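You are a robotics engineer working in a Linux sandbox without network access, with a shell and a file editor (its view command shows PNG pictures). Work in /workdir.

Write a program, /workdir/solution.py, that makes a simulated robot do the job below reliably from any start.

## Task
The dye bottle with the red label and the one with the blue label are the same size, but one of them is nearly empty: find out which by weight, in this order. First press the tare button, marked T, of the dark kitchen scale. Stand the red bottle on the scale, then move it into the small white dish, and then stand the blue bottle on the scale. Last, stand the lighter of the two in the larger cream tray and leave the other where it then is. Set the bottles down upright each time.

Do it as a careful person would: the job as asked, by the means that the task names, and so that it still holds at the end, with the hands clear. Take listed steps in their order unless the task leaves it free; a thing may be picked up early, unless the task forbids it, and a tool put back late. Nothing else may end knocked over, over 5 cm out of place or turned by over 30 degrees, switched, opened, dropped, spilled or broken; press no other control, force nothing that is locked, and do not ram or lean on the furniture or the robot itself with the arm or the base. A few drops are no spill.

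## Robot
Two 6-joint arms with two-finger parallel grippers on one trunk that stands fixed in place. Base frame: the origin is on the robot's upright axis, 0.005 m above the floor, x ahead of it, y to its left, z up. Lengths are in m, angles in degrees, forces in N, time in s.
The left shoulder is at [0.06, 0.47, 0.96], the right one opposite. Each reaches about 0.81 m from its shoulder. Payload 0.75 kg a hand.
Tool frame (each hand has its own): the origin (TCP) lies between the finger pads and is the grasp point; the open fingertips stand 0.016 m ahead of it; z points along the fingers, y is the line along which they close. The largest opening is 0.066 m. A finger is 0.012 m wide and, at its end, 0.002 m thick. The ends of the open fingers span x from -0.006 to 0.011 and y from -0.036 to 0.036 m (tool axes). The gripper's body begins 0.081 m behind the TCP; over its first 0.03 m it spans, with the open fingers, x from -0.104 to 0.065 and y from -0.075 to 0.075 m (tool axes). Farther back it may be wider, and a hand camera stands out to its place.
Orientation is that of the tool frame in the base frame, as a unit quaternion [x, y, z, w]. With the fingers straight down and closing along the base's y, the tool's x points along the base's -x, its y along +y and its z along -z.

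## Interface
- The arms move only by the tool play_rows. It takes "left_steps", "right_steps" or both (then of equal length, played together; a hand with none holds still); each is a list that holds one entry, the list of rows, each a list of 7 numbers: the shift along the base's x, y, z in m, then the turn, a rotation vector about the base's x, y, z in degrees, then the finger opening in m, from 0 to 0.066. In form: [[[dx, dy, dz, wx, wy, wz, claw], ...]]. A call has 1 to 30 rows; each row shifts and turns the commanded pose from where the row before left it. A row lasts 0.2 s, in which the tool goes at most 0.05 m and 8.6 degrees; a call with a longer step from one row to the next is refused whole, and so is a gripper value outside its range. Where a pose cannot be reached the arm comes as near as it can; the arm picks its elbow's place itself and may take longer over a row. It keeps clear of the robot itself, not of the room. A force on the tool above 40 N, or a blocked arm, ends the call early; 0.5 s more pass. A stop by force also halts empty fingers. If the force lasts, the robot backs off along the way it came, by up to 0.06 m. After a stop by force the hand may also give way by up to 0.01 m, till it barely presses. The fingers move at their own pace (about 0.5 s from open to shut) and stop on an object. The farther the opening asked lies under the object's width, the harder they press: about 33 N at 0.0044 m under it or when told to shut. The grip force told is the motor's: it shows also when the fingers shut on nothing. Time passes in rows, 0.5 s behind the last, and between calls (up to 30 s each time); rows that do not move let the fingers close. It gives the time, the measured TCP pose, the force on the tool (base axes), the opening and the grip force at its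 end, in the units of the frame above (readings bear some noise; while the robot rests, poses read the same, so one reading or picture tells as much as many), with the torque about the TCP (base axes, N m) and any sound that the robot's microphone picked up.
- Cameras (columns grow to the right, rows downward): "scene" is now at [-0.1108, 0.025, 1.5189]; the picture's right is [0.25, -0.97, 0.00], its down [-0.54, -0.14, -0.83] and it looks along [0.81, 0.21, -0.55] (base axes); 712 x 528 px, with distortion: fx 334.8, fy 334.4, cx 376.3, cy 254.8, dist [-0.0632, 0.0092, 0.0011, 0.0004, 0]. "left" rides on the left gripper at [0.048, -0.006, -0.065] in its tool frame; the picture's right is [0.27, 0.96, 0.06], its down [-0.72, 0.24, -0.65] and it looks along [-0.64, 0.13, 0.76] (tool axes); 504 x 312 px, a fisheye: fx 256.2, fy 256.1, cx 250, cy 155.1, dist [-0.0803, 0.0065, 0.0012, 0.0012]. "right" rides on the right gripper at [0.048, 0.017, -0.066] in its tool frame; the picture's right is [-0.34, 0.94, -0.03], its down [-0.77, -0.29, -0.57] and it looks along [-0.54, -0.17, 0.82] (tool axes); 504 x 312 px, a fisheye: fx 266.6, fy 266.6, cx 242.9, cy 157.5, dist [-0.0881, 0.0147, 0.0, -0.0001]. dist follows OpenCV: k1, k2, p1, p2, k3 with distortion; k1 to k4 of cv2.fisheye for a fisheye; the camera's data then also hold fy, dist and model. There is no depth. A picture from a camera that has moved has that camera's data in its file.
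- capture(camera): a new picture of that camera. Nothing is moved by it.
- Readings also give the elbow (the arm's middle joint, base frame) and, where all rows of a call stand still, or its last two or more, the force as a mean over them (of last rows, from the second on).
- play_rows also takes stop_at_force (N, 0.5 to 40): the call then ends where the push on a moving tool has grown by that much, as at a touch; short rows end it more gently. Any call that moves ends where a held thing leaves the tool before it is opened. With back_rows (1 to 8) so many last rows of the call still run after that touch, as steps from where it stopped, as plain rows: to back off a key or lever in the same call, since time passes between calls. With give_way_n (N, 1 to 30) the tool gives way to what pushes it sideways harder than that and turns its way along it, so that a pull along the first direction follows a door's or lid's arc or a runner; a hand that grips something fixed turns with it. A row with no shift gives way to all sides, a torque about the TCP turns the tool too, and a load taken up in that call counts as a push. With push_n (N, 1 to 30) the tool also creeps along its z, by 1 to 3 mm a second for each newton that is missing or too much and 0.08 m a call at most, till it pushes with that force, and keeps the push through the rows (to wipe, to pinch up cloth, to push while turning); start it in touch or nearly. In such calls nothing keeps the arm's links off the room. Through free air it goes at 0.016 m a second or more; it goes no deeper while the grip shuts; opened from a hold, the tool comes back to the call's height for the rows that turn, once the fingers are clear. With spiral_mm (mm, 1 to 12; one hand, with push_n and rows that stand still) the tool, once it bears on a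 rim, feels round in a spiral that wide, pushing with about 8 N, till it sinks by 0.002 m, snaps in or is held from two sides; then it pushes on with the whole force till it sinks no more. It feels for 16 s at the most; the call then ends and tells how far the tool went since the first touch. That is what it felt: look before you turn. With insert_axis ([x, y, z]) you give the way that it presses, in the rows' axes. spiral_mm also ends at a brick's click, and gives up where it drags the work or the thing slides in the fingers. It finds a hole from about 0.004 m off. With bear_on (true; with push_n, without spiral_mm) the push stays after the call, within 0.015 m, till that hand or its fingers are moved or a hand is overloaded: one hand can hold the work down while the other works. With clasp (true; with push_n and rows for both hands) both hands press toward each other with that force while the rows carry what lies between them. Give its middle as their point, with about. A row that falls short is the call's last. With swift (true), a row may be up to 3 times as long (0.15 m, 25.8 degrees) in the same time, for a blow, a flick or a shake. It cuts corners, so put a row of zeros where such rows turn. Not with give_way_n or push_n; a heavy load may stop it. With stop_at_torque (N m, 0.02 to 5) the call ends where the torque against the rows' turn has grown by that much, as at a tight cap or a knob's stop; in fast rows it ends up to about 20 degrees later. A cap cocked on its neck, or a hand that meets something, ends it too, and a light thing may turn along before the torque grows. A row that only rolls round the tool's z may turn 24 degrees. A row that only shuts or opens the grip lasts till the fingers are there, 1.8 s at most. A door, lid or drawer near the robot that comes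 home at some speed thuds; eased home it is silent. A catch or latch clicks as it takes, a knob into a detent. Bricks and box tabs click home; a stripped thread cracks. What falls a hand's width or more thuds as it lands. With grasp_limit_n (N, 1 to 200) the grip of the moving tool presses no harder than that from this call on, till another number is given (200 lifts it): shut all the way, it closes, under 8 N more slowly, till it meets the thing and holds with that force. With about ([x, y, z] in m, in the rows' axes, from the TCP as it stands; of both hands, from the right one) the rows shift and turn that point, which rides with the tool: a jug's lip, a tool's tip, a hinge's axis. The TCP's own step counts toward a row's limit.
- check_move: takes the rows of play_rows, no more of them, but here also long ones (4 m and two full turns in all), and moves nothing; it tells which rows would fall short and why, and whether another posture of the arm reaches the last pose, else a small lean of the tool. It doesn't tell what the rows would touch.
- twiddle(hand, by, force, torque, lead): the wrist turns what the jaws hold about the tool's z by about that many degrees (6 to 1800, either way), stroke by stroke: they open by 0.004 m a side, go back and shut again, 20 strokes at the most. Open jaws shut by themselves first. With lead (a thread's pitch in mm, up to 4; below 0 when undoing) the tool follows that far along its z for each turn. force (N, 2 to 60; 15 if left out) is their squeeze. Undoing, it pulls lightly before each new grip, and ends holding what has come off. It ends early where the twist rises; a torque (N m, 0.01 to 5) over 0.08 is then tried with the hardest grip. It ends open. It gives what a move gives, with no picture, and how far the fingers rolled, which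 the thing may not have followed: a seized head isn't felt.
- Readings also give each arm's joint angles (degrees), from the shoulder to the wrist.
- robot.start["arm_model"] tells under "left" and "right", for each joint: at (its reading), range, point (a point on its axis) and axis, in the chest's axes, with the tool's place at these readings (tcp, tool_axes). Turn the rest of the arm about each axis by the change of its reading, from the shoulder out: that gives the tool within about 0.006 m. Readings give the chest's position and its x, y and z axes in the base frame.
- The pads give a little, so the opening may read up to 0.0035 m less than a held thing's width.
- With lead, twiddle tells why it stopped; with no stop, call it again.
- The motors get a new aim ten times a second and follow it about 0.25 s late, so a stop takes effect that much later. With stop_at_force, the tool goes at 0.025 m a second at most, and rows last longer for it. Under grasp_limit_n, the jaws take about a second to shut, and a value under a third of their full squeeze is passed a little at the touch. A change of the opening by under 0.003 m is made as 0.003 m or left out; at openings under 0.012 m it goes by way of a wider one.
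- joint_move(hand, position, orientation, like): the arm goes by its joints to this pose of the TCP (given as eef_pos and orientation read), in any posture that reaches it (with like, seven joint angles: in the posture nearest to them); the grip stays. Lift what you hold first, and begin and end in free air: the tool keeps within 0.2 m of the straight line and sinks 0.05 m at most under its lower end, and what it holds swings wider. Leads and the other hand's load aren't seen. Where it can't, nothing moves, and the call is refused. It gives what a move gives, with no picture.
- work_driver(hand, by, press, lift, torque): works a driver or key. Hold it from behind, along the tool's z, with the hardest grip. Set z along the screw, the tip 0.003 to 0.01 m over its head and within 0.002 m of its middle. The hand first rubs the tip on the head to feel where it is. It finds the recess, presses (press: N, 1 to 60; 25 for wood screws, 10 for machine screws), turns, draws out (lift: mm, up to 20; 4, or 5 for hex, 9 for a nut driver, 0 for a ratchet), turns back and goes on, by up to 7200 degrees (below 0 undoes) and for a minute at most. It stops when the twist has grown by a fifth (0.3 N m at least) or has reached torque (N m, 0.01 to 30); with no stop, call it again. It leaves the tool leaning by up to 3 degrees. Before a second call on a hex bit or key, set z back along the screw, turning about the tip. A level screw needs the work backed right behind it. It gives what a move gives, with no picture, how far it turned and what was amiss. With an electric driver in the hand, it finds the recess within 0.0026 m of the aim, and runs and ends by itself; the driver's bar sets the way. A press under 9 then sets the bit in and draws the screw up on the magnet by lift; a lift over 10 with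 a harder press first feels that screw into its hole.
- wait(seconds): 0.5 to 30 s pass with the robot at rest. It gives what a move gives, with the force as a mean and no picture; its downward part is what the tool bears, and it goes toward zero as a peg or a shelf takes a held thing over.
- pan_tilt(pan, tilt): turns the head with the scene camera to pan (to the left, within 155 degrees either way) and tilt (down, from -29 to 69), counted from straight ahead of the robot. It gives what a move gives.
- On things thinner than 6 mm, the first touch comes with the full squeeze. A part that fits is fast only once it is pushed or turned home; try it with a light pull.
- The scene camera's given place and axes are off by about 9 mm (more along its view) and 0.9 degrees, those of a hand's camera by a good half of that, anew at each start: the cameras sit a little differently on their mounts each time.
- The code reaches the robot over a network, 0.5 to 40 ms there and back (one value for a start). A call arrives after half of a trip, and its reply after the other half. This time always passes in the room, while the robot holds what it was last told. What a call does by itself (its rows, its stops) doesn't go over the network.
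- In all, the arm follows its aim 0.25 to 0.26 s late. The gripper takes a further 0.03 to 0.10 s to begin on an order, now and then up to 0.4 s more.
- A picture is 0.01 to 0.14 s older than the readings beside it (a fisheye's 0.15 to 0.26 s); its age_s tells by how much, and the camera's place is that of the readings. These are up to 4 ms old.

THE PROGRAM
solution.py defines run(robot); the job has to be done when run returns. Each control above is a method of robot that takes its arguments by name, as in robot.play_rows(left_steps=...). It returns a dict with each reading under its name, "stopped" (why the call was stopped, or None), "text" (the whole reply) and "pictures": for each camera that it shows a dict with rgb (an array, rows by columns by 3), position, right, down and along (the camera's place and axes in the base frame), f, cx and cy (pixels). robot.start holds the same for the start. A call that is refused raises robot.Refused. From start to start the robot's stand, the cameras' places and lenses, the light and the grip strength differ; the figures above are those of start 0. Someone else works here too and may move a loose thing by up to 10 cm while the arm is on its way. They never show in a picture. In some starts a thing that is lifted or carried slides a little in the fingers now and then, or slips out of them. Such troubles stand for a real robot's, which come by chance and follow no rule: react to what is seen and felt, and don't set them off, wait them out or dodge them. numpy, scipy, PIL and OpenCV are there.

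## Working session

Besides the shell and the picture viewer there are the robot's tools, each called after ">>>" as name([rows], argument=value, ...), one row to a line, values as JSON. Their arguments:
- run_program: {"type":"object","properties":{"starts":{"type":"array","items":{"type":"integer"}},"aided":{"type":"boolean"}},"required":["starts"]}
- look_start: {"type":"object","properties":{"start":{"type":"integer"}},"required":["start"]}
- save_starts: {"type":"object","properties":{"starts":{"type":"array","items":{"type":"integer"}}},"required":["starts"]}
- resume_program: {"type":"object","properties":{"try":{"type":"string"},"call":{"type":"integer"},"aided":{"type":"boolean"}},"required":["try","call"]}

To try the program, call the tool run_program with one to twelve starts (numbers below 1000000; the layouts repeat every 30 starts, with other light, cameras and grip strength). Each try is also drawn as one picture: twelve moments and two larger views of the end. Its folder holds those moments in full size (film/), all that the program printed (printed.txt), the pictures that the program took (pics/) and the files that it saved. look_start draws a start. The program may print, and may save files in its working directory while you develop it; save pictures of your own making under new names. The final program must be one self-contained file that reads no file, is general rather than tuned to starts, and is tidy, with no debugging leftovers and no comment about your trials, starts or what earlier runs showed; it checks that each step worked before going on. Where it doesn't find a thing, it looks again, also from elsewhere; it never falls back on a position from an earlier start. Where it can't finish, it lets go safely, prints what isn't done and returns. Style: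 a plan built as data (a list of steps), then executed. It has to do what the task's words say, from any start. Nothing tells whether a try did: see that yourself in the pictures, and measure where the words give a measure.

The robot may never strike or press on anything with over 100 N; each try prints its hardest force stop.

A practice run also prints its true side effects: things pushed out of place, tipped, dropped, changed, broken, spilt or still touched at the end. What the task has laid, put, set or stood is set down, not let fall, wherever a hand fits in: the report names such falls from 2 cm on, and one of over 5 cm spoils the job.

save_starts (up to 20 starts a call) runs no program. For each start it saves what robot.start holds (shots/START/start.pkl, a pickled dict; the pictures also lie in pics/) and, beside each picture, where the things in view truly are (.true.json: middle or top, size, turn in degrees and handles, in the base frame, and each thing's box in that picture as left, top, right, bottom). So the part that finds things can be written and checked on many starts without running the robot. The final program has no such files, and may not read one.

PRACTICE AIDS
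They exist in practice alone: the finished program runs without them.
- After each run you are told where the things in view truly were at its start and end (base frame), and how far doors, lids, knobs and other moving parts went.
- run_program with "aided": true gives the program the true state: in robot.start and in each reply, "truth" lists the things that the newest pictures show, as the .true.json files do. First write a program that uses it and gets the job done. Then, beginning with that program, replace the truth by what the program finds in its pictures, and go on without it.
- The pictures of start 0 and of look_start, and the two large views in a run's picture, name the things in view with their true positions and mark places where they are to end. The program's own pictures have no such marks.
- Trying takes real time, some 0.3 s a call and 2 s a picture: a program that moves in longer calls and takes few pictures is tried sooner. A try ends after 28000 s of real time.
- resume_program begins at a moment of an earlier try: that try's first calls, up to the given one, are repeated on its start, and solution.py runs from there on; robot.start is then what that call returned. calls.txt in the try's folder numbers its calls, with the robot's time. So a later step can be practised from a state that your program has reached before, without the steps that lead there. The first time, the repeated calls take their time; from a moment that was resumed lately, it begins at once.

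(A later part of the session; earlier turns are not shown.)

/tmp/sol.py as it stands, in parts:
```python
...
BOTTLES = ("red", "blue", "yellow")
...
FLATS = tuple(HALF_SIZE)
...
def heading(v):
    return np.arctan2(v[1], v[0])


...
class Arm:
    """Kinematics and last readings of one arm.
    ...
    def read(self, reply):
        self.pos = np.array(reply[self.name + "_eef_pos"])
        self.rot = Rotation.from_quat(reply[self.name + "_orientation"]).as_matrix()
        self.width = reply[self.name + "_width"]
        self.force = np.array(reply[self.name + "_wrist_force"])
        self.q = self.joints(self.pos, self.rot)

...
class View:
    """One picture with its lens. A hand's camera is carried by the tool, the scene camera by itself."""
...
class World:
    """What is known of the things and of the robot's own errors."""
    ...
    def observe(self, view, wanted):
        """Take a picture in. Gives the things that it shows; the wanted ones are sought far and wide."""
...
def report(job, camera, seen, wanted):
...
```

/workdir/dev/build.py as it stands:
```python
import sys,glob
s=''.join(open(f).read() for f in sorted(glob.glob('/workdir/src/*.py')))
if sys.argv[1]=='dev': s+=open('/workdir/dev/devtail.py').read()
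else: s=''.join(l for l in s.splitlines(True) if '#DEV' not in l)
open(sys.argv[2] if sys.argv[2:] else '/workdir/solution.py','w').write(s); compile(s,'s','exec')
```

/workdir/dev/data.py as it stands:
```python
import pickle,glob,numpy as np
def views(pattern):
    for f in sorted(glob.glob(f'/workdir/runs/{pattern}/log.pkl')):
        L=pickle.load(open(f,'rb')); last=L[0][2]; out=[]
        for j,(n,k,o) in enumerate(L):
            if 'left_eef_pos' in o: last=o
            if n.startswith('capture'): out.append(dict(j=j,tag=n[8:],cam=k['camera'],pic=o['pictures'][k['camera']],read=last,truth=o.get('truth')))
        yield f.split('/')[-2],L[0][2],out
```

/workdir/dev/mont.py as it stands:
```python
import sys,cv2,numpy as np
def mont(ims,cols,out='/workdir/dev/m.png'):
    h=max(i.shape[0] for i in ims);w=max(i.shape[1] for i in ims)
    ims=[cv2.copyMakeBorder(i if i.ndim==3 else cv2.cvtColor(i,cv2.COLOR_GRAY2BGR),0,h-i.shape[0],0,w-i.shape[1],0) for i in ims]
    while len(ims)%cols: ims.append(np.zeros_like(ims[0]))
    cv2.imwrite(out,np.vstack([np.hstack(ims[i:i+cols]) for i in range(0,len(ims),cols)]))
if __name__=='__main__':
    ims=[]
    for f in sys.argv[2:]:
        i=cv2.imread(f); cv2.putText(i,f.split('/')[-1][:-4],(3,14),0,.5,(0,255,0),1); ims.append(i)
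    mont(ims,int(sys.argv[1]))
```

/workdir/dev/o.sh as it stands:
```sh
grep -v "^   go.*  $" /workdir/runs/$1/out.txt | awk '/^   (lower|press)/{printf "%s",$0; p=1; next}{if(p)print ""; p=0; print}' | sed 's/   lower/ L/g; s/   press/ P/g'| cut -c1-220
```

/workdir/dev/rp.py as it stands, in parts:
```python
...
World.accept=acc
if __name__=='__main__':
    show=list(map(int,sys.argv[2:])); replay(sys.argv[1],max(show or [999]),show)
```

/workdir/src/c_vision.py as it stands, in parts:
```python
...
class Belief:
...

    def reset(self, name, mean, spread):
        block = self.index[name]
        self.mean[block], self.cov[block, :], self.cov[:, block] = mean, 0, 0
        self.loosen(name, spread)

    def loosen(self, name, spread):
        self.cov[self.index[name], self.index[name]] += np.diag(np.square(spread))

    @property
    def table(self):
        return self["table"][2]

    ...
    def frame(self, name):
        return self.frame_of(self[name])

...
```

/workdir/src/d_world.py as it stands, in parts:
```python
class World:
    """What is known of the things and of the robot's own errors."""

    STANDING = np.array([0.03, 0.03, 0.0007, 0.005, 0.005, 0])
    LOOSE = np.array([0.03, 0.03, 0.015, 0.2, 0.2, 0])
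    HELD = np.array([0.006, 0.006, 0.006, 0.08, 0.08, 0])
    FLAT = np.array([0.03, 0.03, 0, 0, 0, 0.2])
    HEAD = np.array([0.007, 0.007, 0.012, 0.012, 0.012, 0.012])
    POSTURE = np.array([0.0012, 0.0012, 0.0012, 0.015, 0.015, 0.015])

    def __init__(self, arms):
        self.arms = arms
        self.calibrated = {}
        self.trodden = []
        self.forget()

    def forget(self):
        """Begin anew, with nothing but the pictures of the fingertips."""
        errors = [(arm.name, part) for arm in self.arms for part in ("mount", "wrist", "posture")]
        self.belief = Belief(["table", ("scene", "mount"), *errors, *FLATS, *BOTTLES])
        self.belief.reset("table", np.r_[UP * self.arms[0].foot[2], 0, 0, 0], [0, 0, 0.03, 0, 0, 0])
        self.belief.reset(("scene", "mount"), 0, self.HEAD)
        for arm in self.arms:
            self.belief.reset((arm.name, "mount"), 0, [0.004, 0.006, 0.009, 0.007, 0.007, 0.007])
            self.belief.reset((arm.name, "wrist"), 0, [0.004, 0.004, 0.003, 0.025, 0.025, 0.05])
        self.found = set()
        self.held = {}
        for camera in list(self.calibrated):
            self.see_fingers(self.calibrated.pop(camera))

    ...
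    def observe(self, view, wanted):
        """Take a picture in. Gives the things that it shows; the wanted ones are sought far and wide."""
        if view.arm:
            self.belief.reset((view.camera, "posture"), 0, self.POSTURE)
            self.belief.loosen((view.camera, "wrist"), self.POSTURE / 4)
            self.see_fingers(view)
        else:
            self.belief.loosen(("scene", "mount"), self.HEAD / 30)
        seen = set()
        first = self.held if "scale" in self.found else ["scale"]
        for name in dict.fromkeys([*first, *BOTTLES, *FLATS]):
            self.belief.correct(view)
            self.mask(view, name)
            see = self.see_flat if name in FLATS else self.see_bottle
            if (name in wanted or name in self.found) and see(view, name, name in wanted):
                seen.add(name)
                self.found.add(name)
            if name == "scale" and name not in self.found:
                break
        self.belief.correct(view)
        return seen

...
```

View /workdir/dev/m.png

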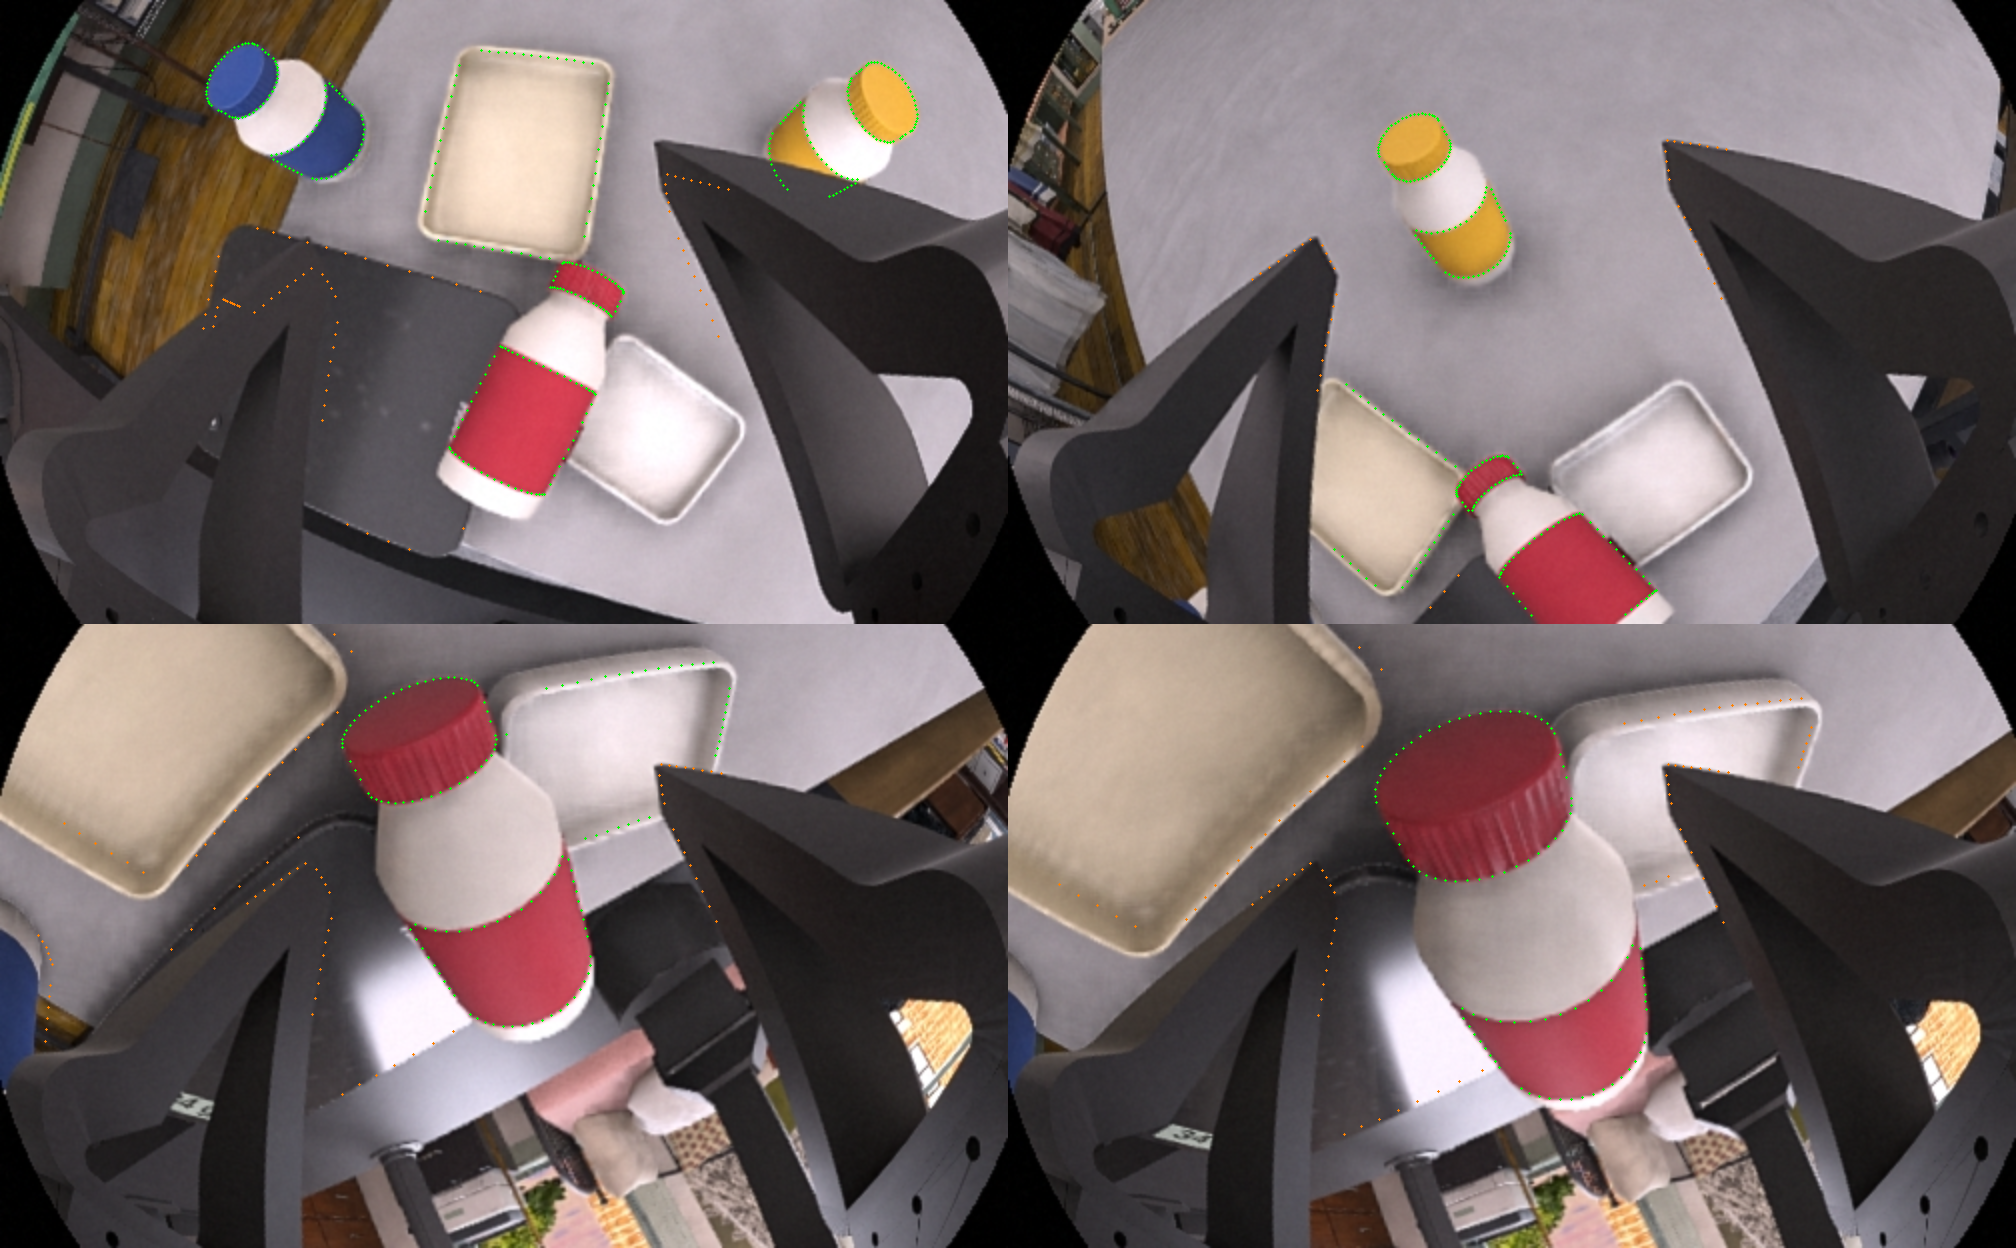

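```bash
cd /workdir && export OMP_NUM_THREADS=1 && python3 - <<'E'
s=open('src/c_vision.py').read()
s=s.replace('''    def reset(self, name, mean, spread):
        block = self.index[name]
        self.mean[block], self.cov[block, :], self.cov[:, block] = mean, 0, 0
        self.loosen(name, spread)
''','''    def reset(self, name, mean, spread):
        self.fade(name, 0, spread)
        self[name][:] = mean

    def fade(self, name, keep, spread):
        """Keep only a share of what is known of a block; the rest is chance of this spread."""
        block = self.index[name]
        for part in self.mean[block], self.cov[block, :], self.cov[:, block]:
            part *= keep
        self.loosen(name, np.multiply(spread, np.sqrt(1 - keep**2)))
''')
open('src/c_vision.py','w').write(s)
s=open('src/d_world.py').read()
s=s.replace("POSTURE = np.array([0.0012, 0.0012, 0.0012, 0.015, 0.015, 0.015])","POSTURE = np.array([0.003, 0.003, 0.003, 0.022, 0.022, 0.022])")
s=s.replace('''            self.belief.reset((view.camera, "posture"), 0, self.POSTURE)
            self.belief.loosen((view.camera, "wrist"), self.POSTURE / 4)
''','''            change = norm(view.arm.q - self.postures.get(view.camera, np.inf))
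            self.postures[view.camera] = view.arm.q
            self.belief.fade((view.camera, "posture"), 0.92 * np.exp(-change), self.POSTURE)
''')
s=s.replace('''        self.held = {}
        for camera''','''        self.held = {}
        self.postures = {}
        for camera''')
s=s.replace("[0.004, 0.004, 0.003, 0.025, 0.025, 0.05]","[0.003, 0.003, 0.003, 0.02, 0.02, 0.05]")
open('src/d_world.py','w').write(s)
E
cat >> dev/rp.py <<'E'
E
python3 - <<'E'
s=open('/workdir/dev/rp.py').read()
s=s.replace("if __name__==","""_flr=flat_looks_right
def flat_looks_right(view,name,frame,expected):
    r=_flr(view,name,frame,expected)
    if not r and name in os.environ.get('DBG',''): print('     looks wrong',name,(frame[0]*1000).round(),round(heading(frame[1][:,0])*57.3),expected)
    return r
if __name__==""")
open('/workdir/dev/rp.py','w').write(s)
E
DBG=dish python3 dev/rp.py 010_start18 0 5 6 7
```

```text
0    new place scene ('scale', 73, 80, 10, None)
    new place scene ('red', 90, 90, 7, None)
    new place scene ('blue', 108, 108, 7, None)
    new place scene ('yellow', 109, 109, 4, None)
     scene False ('dish', 27, 44, 6, None) [ 223. -212.    0.    0.    0.   81.] 
     scene False ('dish', 27, 42, 8, None) [ 382. -487.    0.    0.    0.  -18.] 
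     scene False ('dish', 26, 56, 24, None) [ 198. -554.    0.    0.    0.   21.] 
     scene False ('dish', 24, 39, 4, None) [ 237. -206.    0.    0.    0.  -12.] 
 look 19s scene  S no-tray no-dish R[21,-16,1]t97/98 B Y[13,-9,10] 
1     scene False ('dish', 27, 44, 6, None) [ 224. -212.    0.    0.    0.   81.] 
     scene False ('dish', 27, 42, 12, None) [ 383. -487.    0.    0.    0.  -18.] 
     scene False ('dish', 25, 56, 23, None) [ 199. -550.    0.    0.    0.   27.] 
     scene False ('dish', 24, 39, 4, None) [ 238. -206.    0.    0.    0.  -12.] 
 look 19s scene  S no-tray no-dish R[17,-13,4]t97/98 B Y[14,-9,9] 
2     scene False ('dish', 27, 44, 6, None) [ 224. -212.    0.    0.    0.   81.] 
     scene False ('dish', 27, 42, 8, None) [ 383. -487.    0.    0.    0.  -18.] 
     scene False ('dish', 22, 56, 26, None) [ 200. -555.    0.    0.    0.   24.] 
     scene False ('dish', 22, 39, 6, None) [ 238. -206.    0.    0.    0.   -6.] 
 look 19s scene  S no-tray no-dish R[16,-11,6]t98/98 B Y[14,-9,9] 
3     scene False ('dish', 26, 44, 5, None) [ 218. -205.    0.    0.    0.   81.] 
     scene False ('dish', 26, 42, 0, None) [ 375. -479.    0.    0.    0.  -18.] 
     looks wrong dish [ 493. -352.  919.] -87 False
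     scene False ('dish', 24, 56, 15, None) [ 198. -561.    0.    0.    0.  -63.] 
 look 26s scene  S no-tray no-dish R[8,-4,5]t98/98 B Y[6,-3,8] 
4    new place right ('tray', 55, 55, 1, None)
     right False ('dish', 17, 45, 14, None) [ 374. -473.    0.    0.    0.  -15.] 
     right False ('dish', 22, 39, 2, None) [ 365. -460.    0.    0.    0.   75.] 
     right False ('dish', 22, 36, 2, None) [ 494. -438.    0.    0.    0.    3.] 
     right False ('dish', 24, 35, 2, None) [ 506. -450.    0.    0.    0.  -87.] 
 look 31s right  no-scale T[3,0,3] no-dish R[4,0,3]t98/98 B[3,0,2] Y[5,0,3] [0, -1, 1, -1, 1, -2]
5     right False ('dish', 29, 40, 6, None) [ 364. -464.    0.    0.    0.   69.] 
     right False ('dish', 14, 51, 12, None) [ 366. -487.    0.    0.    0.  -15.] 
     looks wrong dish [ 485. -357.  911.] -81 False
     right False ('dish', 21, 42, 5, None) [ 394. -474.    0.    0.    0.   84.] 
 look 50s right  no-scale T[-1,-4,1] no-dish R[0,-3,1]t98/98 Y[0,-4,1] [1, 0, 1, 2, 1, -1]
6    new place right ('dish', 31, 31, 1, None)
     right True ('dish', 31, 31, 1, None) [ 375. -465.    0.    0.    0.   75.] 
 look 58s right  no-scale no-tray D[0,-3,3] R[1,-2,3]t98/98 [-1, -2, -4, 0, 1, -1]
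7     right True ('dish', 23, 23, 1, 1) [ 374. -469.    0.    0.    0.   76.] 
 look 61s right  no-scale no-tray D[0,-3,4] R[2,-2,4]t98/98 [-1, -2, -4, 0, 1, -1]
```

```bash
cd /workdir && python3 - <<'E'
import pickle,cv2,numpy as np
L=pickle.load(open('runs/010_start18/log.pkl','rb'))
P=[o['pictures'][a['camera']]['rgb'] for n,a,o in L if n.startswith('capture')]
a=P[4][150:280,270:400]; b=P[5][170:300,260:390]
s=P[3]; print(s.shape)
cv2.imwrite('dev/m.png',np.hstack([cv2.resize(x[:,:,::-1],(650,650),interpolation=cv2.INTER_CUBIC) for x in (a,b,s[170:370,270:470])]))
E
```

```text
(528, 712, 3)
```

View /workdir/dev/m.png

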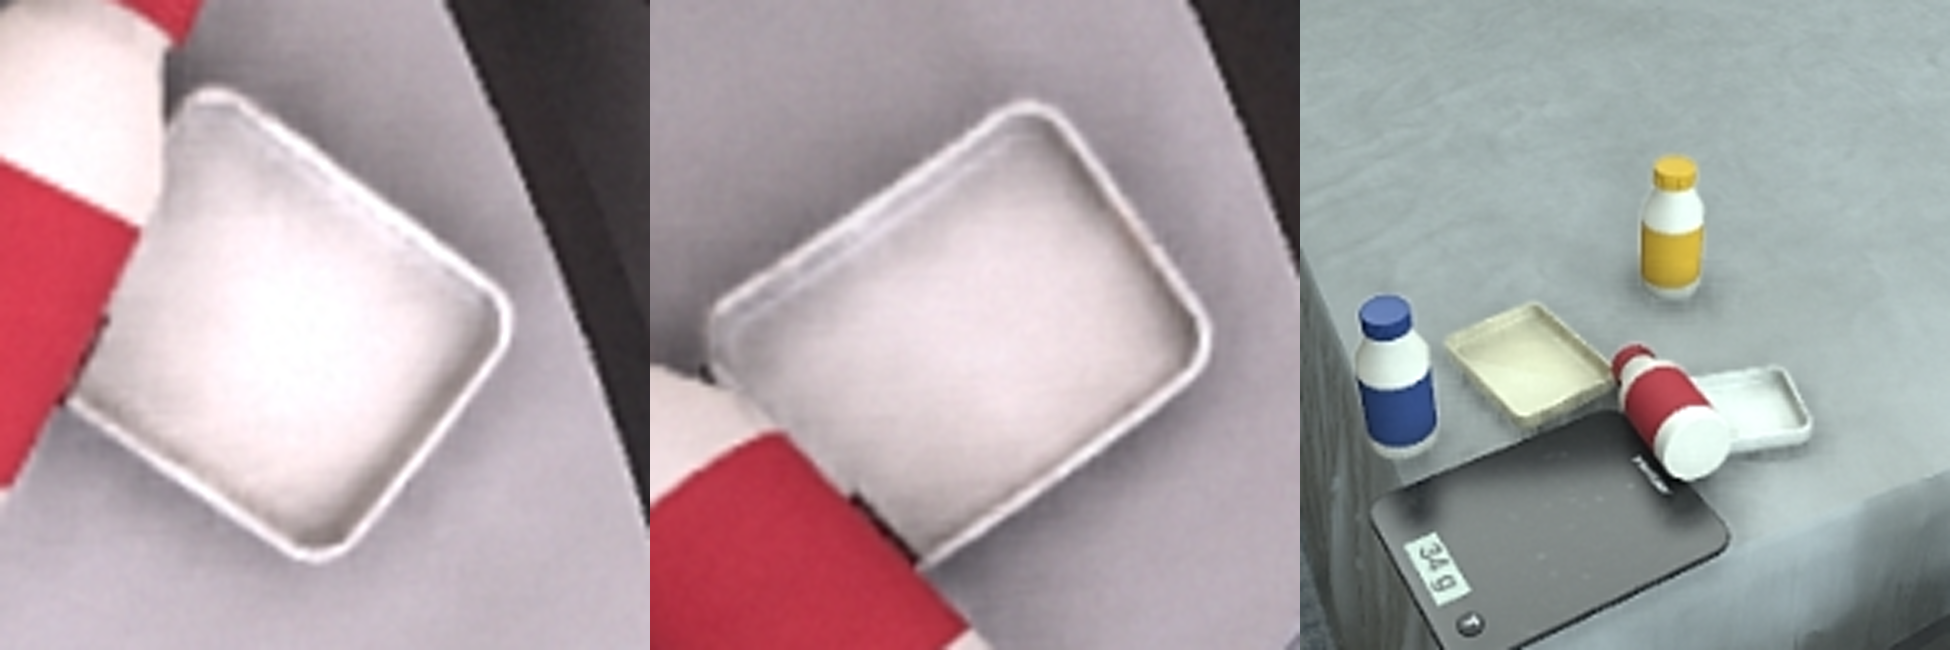

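```bash
cd /workdir && export OMP_NUM_THREADS=1 && cat dev/t4.py && DBG=tray python3 dev/rp.py 010_start18 0 3 | head -30
```

```text
from t1 import *
import glob,json,os
ims=[]
for d in sorted(glob.glob('/workdir/shots/*'),key=lambda d:int(os.path.basename(d))):
    if sys.argv[1:] and os.path.basename(d) not in sys.argv[1:]: continue
    st=pickle.load(open(d+'/start.pkl','rb')); T=[]
    for f in glob.glob(d+'/pics/*.true.json'):
        t=json.load(open(f)); T+=t if isinstance(t,list) else t['things']
    arms={h:Arm(h,st) for h in('left','right')}; w=World(list(arms.values())); t=time.time()
    view=View('scene',st['pictures']['scene']); seen=w.observe(view,FLATS+BOTTLES); s=''
    for n in FLATS+BOTTLES:
        if n in seen:
            p,_=truth_of(T,n,w.place(n)); s+=f' {n[0]}{((w.place(n)-p)*1000).round().astype(int) if p is not None else "?"}'
        else: s+=f' MISS-{n}'
    print(os.path.basename(d),f'{time.time()-t:.1f}',' '.join(s.split()),w.fallen or '')
    ims.append(overlay(w,view,st['pictures']['scene'],list(seen))[200:800,400:1100])
pickle.dump(ims,open('/tmp/ims.pkl','wb'))
0    new place scene ('scale', 73, 80, 10, None)
    new place scene ('red', 90, 90, 7, None)
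    new place scene ('blue', 108, 108, 7, None)
    new place scene ('yellow', 109, 109, 4, None)
     scene False ('tray', 42, 56, 5, None) [ 519. -355.    0.    0.    0.  -84.] 
     scene False ('tray', 25, 48, 10, None) [ 511. -368.    0.    0.    0.    3.] 
     scene False ('tray', 17, 53, 16, None) [ 507. -341.    0.    0.    0.  -33.] 
     scene False ('tray', 10, 38, 4, None) [ 489. -376.    0.    0.    0.  -24.] 
 look 19s scene  S no-tray no-dish R[21,-16,1]t97/98 B Y[13,-9,10] 
1     scene False ('tray', 42, 56, 4, None) [ 520. -355.    0.    0.    0.  -84.] 
     scene False ('tray', 24, 48, 13, None) [ 512. -368.    0.    0.    0.    3.] 
     scene False ('tray', 18, 51, 17, None) [ 512. -342.    0.    0.    0.  -51.] 
     scene False ('tray', 17, 40, 13, None) [ 489. -378.    0.    0.    0.  -24.] 
 look 19s scene  S no-tray no-dish R[17,-13,4]t97/98 B Y[14,-9,9] 
2     scene False ('tray', 43, 56, 5, None) [ 520. -355.    0.    0.    0.  -84.] 
     scene False ('tray', 25, 48, 10, None) [ 512. -368.    0.    0.    0.    3.] 
     scene False ('tray', 16, 52, 16, None) [ 512. -342.    0.    0.    0.  -51.] 
     scene False ('tray', 10, 37, 4, None) [ 490. -378.    0.    0.    0.  -24.] 
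 look 19s scene  S no-tray no-dish R[16,-11,6]t98/98 B Y[14,-9,9] 
3     scene False ('tray', 42, 56, 1, None) [ 512. -350.    0.    0.    0.  -84.] 
     scene False ('tray', 25, 48, 11, None) [ 503. -363.    0.    0.    0.    0.] 
     scene False ('tray', 17, 46, 14, None) [ 496. -342.    0.    0.    0.  -33.] 
     scene False ('tray', 10, 42, 6, None) [ 507. -322.    0.    0.    0.  -30.] 
 look 26s scene  S no-tray no-dish R[8,-4,5]t98/98 B Y[6,-3,8] 
```

```bash
cd /workdir && export OMP_NUM_THREADS=1 && cat > dev/t4.py <<'E'
import os,sys; sys.path.insert(0,'/workdir/dev')
from rp import *
import rp, glob,json
rp.debug=lambda *a:None
class J: pass
for d in sorted(glob.glob('/workdir/shots/*'),key=lambda d:int(os.path.basename(d))):
    if sys.argv[1:] and os.path.basename(d) not in sys.argv[1:]: continue
    st=pickle.load(open(d+'/start.pkl','rb')); T=[]
    for f in glob.glob(d+'/pics/*.true.json'):
        t=json.load(open(f)); T+=t if isinstance(t,list) else t['things']
    arms={h:Arm(h,st) for h in('left','right')}; w=World(list(arms.values())); t=time.time()
    view=View('scene',st['pictures']['scene']); seen=w.observe(view,FLATS+BOTTLES)
    rp._truth[:]=T; j=J(); j.world=w; j.arms=arms; rp.debug=lambda *a:print(os.path.basename(d),f'{time.time()-t:.1f}',a[2]); report(j,'scene',seen,FLATS+BOTTLES); rp.debug=lambda *a:None
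E
python3 dev/t4.py > /tmp/t4_old.txt; cat /tmp/t4_old.txt; head -50 dev/t1.py
```

```text
0 3.1  S[9,3,-3] T[11,0,-3] D[9,0,-3] R[9,0,-3] B[11,2,-3] Y
1 3.3  S[6,5,-7] T[5,3,-7] D[2,4,-7] R[4,6,-7] B[5,4,-7] Y[3,4,-7]
2 3.2  S[-3,-13,14] T[-2,-14,14] D[-5,-15,14] no-red B[-1,-14,14] Y
3 3.2  S[6,2,3] T[7,4,3] no-dish R[8,1,3] B[7,3,2] no-yellow
4 3.7  S[-6,10,1] no-tray D[-6,13,1] R[-3,11,2] B[-8,11,2] Y
5 3.0  S[10,2,-17] T[9,0,-17] D[8,-2,-17] R[10,0,-17] B[12,2,-17] Y
6 2.6  S[18,-1,-17] T[19,-5,-17] D[17,-5,-17] R[15,-4,-17] B[22,-3,-17] Y
7 2.9  S[-13,3,-8] T[-13,3,-8] no-dish R[-12,2,-8] B[-12,4,-8] Y[-11,3,-8]
8 2.8  S[-8,0,-11] T[-8,-3,-11] no-dish R[-7,-1,-11] B[-8,-2,-11] Y[-9,-1,-11]
9 3.1  S[-8,-3,4] T[-9,-4,4] D[-9,-4,4] R[-8,-4,5] B[-7,-3,5] Y
10 3.2  S[-3,-11,12] T[0,-14,12] D[-3,-14,12] R[-5,-13,12] B[0,-11,12] Y[-1,-15,12]
11 3.7  S[-8,15,-4] T[-7,15,-4] D[-5,14,-4] R[-6,13,-3] B[-7,15,-3] no-yellow
12 3.2  S[6,0,-11] no-tray D[8,-1,-11] R[8,-3,-10] B[6,0,-10] no-yellow
13 3.5  S[3,-1,-10] T[4,-3,-10] D[-462,96,-10] no-red no-blue Y
14 3.3  S[4,-13,0] T[4,-18,0] D[4,-15,0] R[4,-15,1] B[6,-15,1] Y[5,-19,1]
15 3.4  S[-5,-7,13] T[-2,-8,13] no-dish no-red B[-3,-8,13] Y
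16 4.4  S[2,-4,-3] T[3,-6,-3] D[1,-5,-3] no-red no-blue Y
17 3.1  S[9,-9,7] T[13,-13,7] D[8,-16,7] R[7,-11,8] no-blue Y
18 4.5  S[11,-8,11] T[0,-9,11] no-dish R[21,-13,3]t97/98 B[11,-7,10] no-yellow
19 3.2  S[5,7,5] T[6,5,5] D[5,6,5] no-red B[6,8,6] Y
20 3.2  S[-15,11,11] T[-15,11,11] D[-16,11,11] R[-15,11,11] B[-13,10,11] Y[-15,10,11]
21 3.6  S[9,-9,2] T[12,-13,2] D[10,-12,2] R[7,-11,3] no-blue Y
22 2.9  S[12,8,-8] T[12,7,-8] D[11,6,-8] R[12,7,-8] B[14,8,-9] Y
23 2.8  S[0,5,14] T[2,4,14] no-dish no-red B[0,3,14] Y
24 2.6  S[-7,2,5] T[-5,0,5] D[-8,-1,5] R[-9,0,5] B[-3,2,6] Y
25 3.2  S[-1,2,-3] T[-1,2,-3] D[0,3,-3] no-red B[-1,3,-3] Y
26 4.1  S[-7,4,1] no-tray no-dish no-red B[-7,4,1] Y
27 3.3  S[17,13,-16] T[17,15,-16] D[20,15,-16] R[21,14,-15] no-blue Y
28 3.7  S[-5,-4,12] T[-3,-6,12] no-dish no-red B[-2,-5,13] Y
29 3.4  S[0,-4,-11] T[0,-5,-11] no-dish no-red B[1,-3,-11] Y
31 2.3  S[1,-14,-1] T[-1,-15,-1] D[-3,-15,-1] R[-1,-14,-1] B[0,-15,-2] Y[-3,-15,-1]
33 2.2  S[-4,-1,5] T[-3,0,5] D[-3,-1,5] R[-4,-2,5] B[-5,0,5] Y[0,-1,5]
39 2.6  S[-2,10,-2] T[0,9,-2] D[0,9,-2] R[0,9,-1] B[-1,10,-1] Y[3,10,-1]
42 2.7  S[13,-10,1] no-tray D[13,-9,1] R[14,-12,2] B[13,-10,2] no-yellow
43 2.5  S[-12,3,0] no-tray D[-12,2,0] R[-13,1,1] no-blue Y
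44 2.6  S[-5,13,-6] T[-5,12,-6] D[-6,13,-6] R[-5,13,-5] B[-4,13,-5] Y[-6,13,-5]
48 3.1  S[-12,6,18] T[-11,3,18] D[-16,6,18] R[-6,-1,10]t97/98 B[-10,4,18] no-yellow
63 2.5  S[-6,11,-6] T[-5,12,-6] D[-7,12,-6] R[-5,10,-6] B[-6,12,-6] Y[-4,14,-6]
78 3.8  S[14,4,-5] T[15,4,-5] no-dish R[24,-2,-13]t97/98 B[15,4,-5] no-yellow
108 3.5  S[-2,-17,-4] T[-3,-24,-4] D[-10,-18,-4] R[3,-27,-13]t97/98 B[1,-23,-4] no-yellow
import sys,time,pickle; sys.path.insert(0,'/workdir/dev')
exec(''.join(open(f'/workdir/src/{n}.py').read() for n in('a_head','b_arm','c_vision','d_world')))
debug=lambda *a:None
from data import views
from mont import mont
np.set_printoptions(precision=1,suppress=True,linewidth=200)
TN={'scale':'kitchen scale','tray':'finished work tray','dish':'gem dish'}
def truth_of(T,name,p):
    if name in TN:
        L=[(np.array(t['centre'])-[0,0,.009] if 'centre' in t else np.array(t['top'])-[0,0,.003],t['yaw']) for t in T if t['name']==TN[name]]
    else: L=[(np.array(t['centre']),t['tilt']) for t in T if t['name']=='dye bottle cap']+[(np.array(t['centre'])+[0,0,.058],0) for t in T if t['name']=='dye bottle' and t['tilt']==0]
    return min(L,key=lambda x:norm(x[0]-p)) if L else (None,None)
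def overlay(w,view,pic,names):
    im=pic['rgb'][:,:,::-1].copy(); w.belief.correct(view); w.mask(view,'scale'); im[view.clear==0]=im[view.clear==0]*.75+np.array([40,0,40])
    im=cv2.resize(im,None,fx=2,fy=2)
    for n in names:
        w.mask(view,'scale' if n=='fingers' else n); f,e,_,_=w.outline(view,n,w.belief)
        for u in view.project(carry(f,e[:,:3])): cv2.circle(im,tuple((u*2+.5).round().astype(int)),1,(0,255,0),-1)
    return im
_acc=World.accept
def acc(self,view,name,pose,*a,**k):
    r=_acc(self,view,name,pose,*a,**k)
    if name in os.environ.get('DBG',''): print('    ',view.camera,r,self.note,(pose*[1000,1000,1000,57,57,57]).round(),round(getattr(self,'score',0),2) if name in BOTTLES else '')
    return r
World.accept=acc
import os
if __name__=='__main__':
  ims=[]
  for run,st,V in views(sys.argv[1]):
    arms={h:Arm(h,st) for h in('left','right')}; w=World(list(arms.values())); print(run); k=-1
    for h in arms: w.see_fingers(View(h,st['pictures'][h],arms[h]))
    for v in V:
        if v['tag']=='plan': k+=1
        if v['tag'] in('lift','over'): continue
        for a in arms.values(): a.read(v['read'])
        t=time.time(); view=View(v['cam'],v['pic'],arms.get(v['cam']))
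        want=FLATS+BOTTLES if v['cam']=='scene' else ('scale',) if k<0 else (['red','red','blue','red'][k],)
        seen=w.observe(view,want)
        s=''
        for n in FLATS+BOTTLES:
            if n in seen:
                p,_=truth_of(v['truth']+([t for u in V for t in u['truth']] if n in FLATS+('yellow',) else []),n,w.place(n))
                s+=f' {n}{(w.place(n)-p)*1000 if p is not None and norm(w.place(n)-p)<.1 else "?"}'
            elif n in want: s+=f' MISS-{n}'
        print(v['j'],v['tag'],v['cam'][0],f'{time.time()-t:.1f}',w.belief.tool_error(v['cam'])[3:]/DEGREE if view.arm else '',' '.join(s.split()))
        ims.append(overlay(w,view,v['pic'],list(seen)+(['fingers'] if view.arm else [])))
  pickle.dump(ims,open('/tmp/ims.pkl','wb'))
```

```bash
cd /workdir && export OMP_NUM_THREADS=1 && bash dev/o.sh 009_start0 | head -70; python3 - <<'E'
import glob,json,numpy as np
for k in range(30):
    T=[]
    for f in glob.glob(f'/workdir/shots/{k}/pics/*.true.json'):
        t=json.load(open(f)); T+=t if isinstance(t,list) else t['things']
    g=lambda n:[np.array(t.get('centre',t.get('top'))[:2]) for t in T if t['name']==n]
    b=np.unique(np.round(g('dye bottle'),3),axis=0); c=np.mean([g('kitchen scale')[0],*b],0)
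    print(k,len(b),[[round(float(np.linalg.norm(g(n)[0]-o)),2) for o in (c,g('kitchen scale')[0])] if g(n) else None for n in('finished work tray','gem dish')],end=' | ')
E
```

```text
STEP find the things
    new place scene ('scale', 80, 80, 3, None)
    new place scene ('red', 108, 108, 10, None)
    new place scene ('blue', 108, 108, 8, None)
    new place scene ('yellow', 108, 108, 5, None)
    new place scene ('tray', 56, 56, 3, None)
    new place scene ('dish', 49, 51, 2, None)
 look 14s scene  S T[14,1,-5] D[11,1,-5] R B[13,3,-5] Y 
STEP have both bottles upright and the scale empty
STEP press the tare button
  way scale left 1.6 [ -42.1   13.6  102.7   -8.7   44.9 -156.6] pitch 69.0
 look 21s left  S[1,2,3] [3, 0, -1, 0, 0, -1]
  way scale left 0.6 [ -43.9   11.5  103.7   -7.9   45.8 -156.9] pitch 69.0
 look 23s left  S[1,3,3] [2, 0, 0, 0, 0, -1]
 P [-0.1  1.1  4.1] 0 P [-1.1 -0.3  2.1] 0.0010000000000000009 P [ 0.1  0.3 -0.9] 0.0010000000000000009
   go left 1 [0.7 0.3 1.1] [ 1.4 -0.8  8.6] 0.0   click
 P [ 0.7  0.3 -2.8] 0.002100000000000102 P [ 1.4 -0.1 -4. ] 0.0039000000000000146
 look 33s left  S[1,3,3] [3, 0, -1, -1, 0, -1]
 look 36s left  S[1,3,3] T[2,1,3] B[2,2,2] [2, -1, 0, 0, 0, 0]
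display 0 0.96 [1.1 1.1]
 look 38s left  S[1,3,3] T[3,0,3] B[2,2,2] [2, -1, 0, 0, 0, 0]
display 0 0.96 [1.1 1.1]
STEP stand the red bottle on the scale and read its weight
 look 38s scene  S[1,3,2] T[2,1,2] D[1,0,2] R[1,1,2] Y[2,1,2] 
  way red left 1.1 [ -38.5   46.4   49.2  -28.8   34.5 -144. ] pitch 35.0
 look 42s left  R[2,3,2] [2, -1, 0, 0, 0, -1]
  way red left 0.4 [ -38.3   46.1   49.9  -29.    34.  -143. ] pitch 34.0
 look 43s left  R[1,4,2] [2, -1, -1, 0, 0, -1]
 look 46s shut  R[1,6,1] 
 look 48s left  no-scale R[1,3,1]t2/0 [2, 0, -1, 0, 0, -1]
 look 48s scene  S[1,4,2] T[1,3,2] D[0,3,2] R[2,4,2] B[1,4,2] 
  put red scale seen 0.8 miss 171 [ 1.8 -0.   1.2] [ 46.6  -0.1 -33.3]
 look 54s left  S[1,4,2] D[0,3,2] R[1,5,3]t1/0 [2, 0, 0, 0, 0, 0]
 look 54s scene  S[1,5,2] no-tray D[0,2,2] R[1,5,3] Y[1,5,2] 
  put red scale seen 2.2 miss 4 [ 2.3 -0.1  0.4] [ 46.9  -0.7 -32.9]
 L 13.0 3.4 L 10.2 1.2 L 6.3 0.1 L 2.0 -0.3 L 0.4 2.4 L -0.0 3.6
 look 64s scene  S[1,5,2] T[1,3,2] D[-1,2,2] R[2,4,0] B Y[1,5,2] 
 look 64s left  S[1,5,2] D[0,3,2] R[0,4,3] Y[1,4,2] [2, -1, 0, 0, 0, -1]
display 71 0.97 [1. 1.]
 look 67s left  S[1,5,2] D[0,3,2] R[0,4,3] Y[1,4,2] [2, -1, 0, 0, 0, -1]
display 71 0.96 [1. 1.]
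STEP move the red bottle into the dish
  way red left 0.3 [ -33.5   13.2   96.   -45.3   24.7 -123.9] pitch 35.0
 look 69s left  S[1,5,2] D[1,3,2] R[0,4,2] Y[0,4,2] [2, -1, -1, 0, 0, -1]
  way red left 0.3 [ -33.4   13.2   95.9  -45.3   24.8 -124.1] pitch 35.0
 look 71s left  S[1,5,2] D[0,3,2] R[0,4,2] Y[0,4,2] [2, 0, 0, 0, 0, -1]
 look 75s shut  R[-1,4,2] 
 look 76s left  D[1,3,2] R[0,4,2] [2, -1, 0, 0, 0, -1]
 look 76s scene  S[1,5,2] no-tray D[0,3,2] R[0,4,2] Y[1,4,2] 
  put red dish seen 0.9 miss 195 [ 3.7 -0.5 -2.3] [ 46.4  -0.4 -33.6]
 look 85s left  D[-1,4,2] R[1,2,0]t2/1 Y[1,5,2] [3, -1, -2, 1, 1, -1]
 look 85s scene  S[1,5,2] T[1,3,2] D[-1,3,2] R[1,3,1]t2/1 B[1,5,2] 
  put red dish seen 2.2 miss 9 [ 3.2 -0.1 -1.1] [ 47.4   1.4 -32.2]
 look 87s left  no-dish R[0,4,1]t2/2 Y[0,4,2] [2, 0, -1, 0, 0, -1]
 look 87s scene  S[1,5,2] T[1,3,2] D[-2,2,2] R[0,4,2]t1/2 B[1,4,2] 
  put red dish seen 3.2 miss 3 [ 3.2  0.1 -1.3] [ 46.    0.5 -34.1]
 L 21.9 -0.4 L 14.8 -3.1 L 13.9 3.1 L 5.6 -4.3 L 0.8 -0.8 L 0.3 3.5 L 0.1 3.8
 look 101s scene  S[1,5,2] T[1,3,2] D[-2,2,2] R[3,4,1] B[1,4,2] 
STEP stand the blue bottle on the scale and read its weight
  way blue left 2.2 [ -10.7    6.3  108.1  -56.5   21.9 -111.3] pitch 34.0
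 look 104s left  S[1,5,2] T[1,3,2] R[2,5,2] B[0,4,2] [4, 0, 0, 0, 0, -1]
  way blue left 1.6 [ -10.6    5.8  108.5  -55.7   22.4 -112.2] pitch 35.0
 look 107s left  S[1,4,2] T[1,4,2] R[2,5,1] B[-1,4,2] [3, 0, 0, 0, 0, -1]
 look 111s shut  B[-1,5,2] 
 look 113s left  S[1,4,2] T[1,4,2] R[2,5,1] B[-1,4,0]t2/1 [3, 0, -1, 0, 0, -1]
 look 113s scene  S[1,4,2] T[1,4,2] D[-3,3,2] R[3,5,1] B[-1,4,1]t1/1 Y[-1,6,1] 
  put blue scale seen 2.1 miss 202 [ 1.1  0.6 -1.4] [ 46.2   2.2 -33.8]
 look 119s left  S[1,4,2] D[-2,4,2] R[2,5,1] B[0,5,2]t1/2 [2, 0, 0, 0, 0, -1]
 look 119s scene  S[1,5,2] no-tray D[-3,4,2] R[3,5,1] B[1,5,1]t1/2 Y[0,6,1] 
  put blue scale seen 3.4 miss 4 [ 1.2  0.3 -1.2] [ 46.4   0.5 -33.6]
0 2 [[0.13, 0.18], [0.16, 0.21]] | 1 3 [[0.08, 0.19], [0.12, 0.21]] | 2 2 [[0.14, 0.18], [0.16, 0.2]] | 3 3 [[0.09, 0.18], [0.12, 0.2]] | 4 2 [[0.15, 0.19], [0.17, 0.22]] | 5 2 [[0.14, 0.19], [0.15, 0.2]] | 6 2 [[0.14, 0.2], [0.16, 0.2]] | 7 3 [[0.09, 0.18], [0.11, 0.2]] | 8 3 [[0.08, 0.18], [0.1, 0.19]] | 9 2 [[0.13, 0.18], [0.16, 0.21]] | 10 2 [[0.14, 0.19], [0.16, 0.21]] | 11 3 [[0.09, 0.18], [0.09, 0.19]] | 12 2 [[0.14, 0.18], [0.16, 0.2]] | 13 2 [[0.13, 0.18], [0.14, 0.19]] | 14 3 [[0.09, 0.2], [0.11, 0.21]] | 15 2 [[0.13, 0.18], [0.16, 0.2]] | 16 2 [[0.13, 0.17], [0.16, 0.2]] | 17 2 [[0.14, 0.19], [0.15, 0.2]] | 18 3 [[0.07, 0.19], [0.13, 0.2]] | 19 2 [[0.14, 0.18], [0.15, 0.2]] | 20 3 [[0.09, 0.19], [0.12, 0.21]] | 21 2 [[0.14, 0.19], [0.16, 0.2]] | 22 2 [[0.14, 0.18], [0.15, 0.21]] | 23 2 [[0.14, 0.18], [0.15, 0.2]] | 24 2 [[0.12, 0.17], [0.16, 0.2]] | 25 2 [[0.12, 0.17], [0.17, 0.22]] | 26 2 [[0.14, 0.18], [0.15, 0.19]] | 27 2 [[0.14, 0.18], [0.15, 0.2]] | 28 2 [[0.14, 0.18], [0.16, 0.21]] | 29 2 [[0.14, 0.19], [0.16, 0.2]] | 
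```

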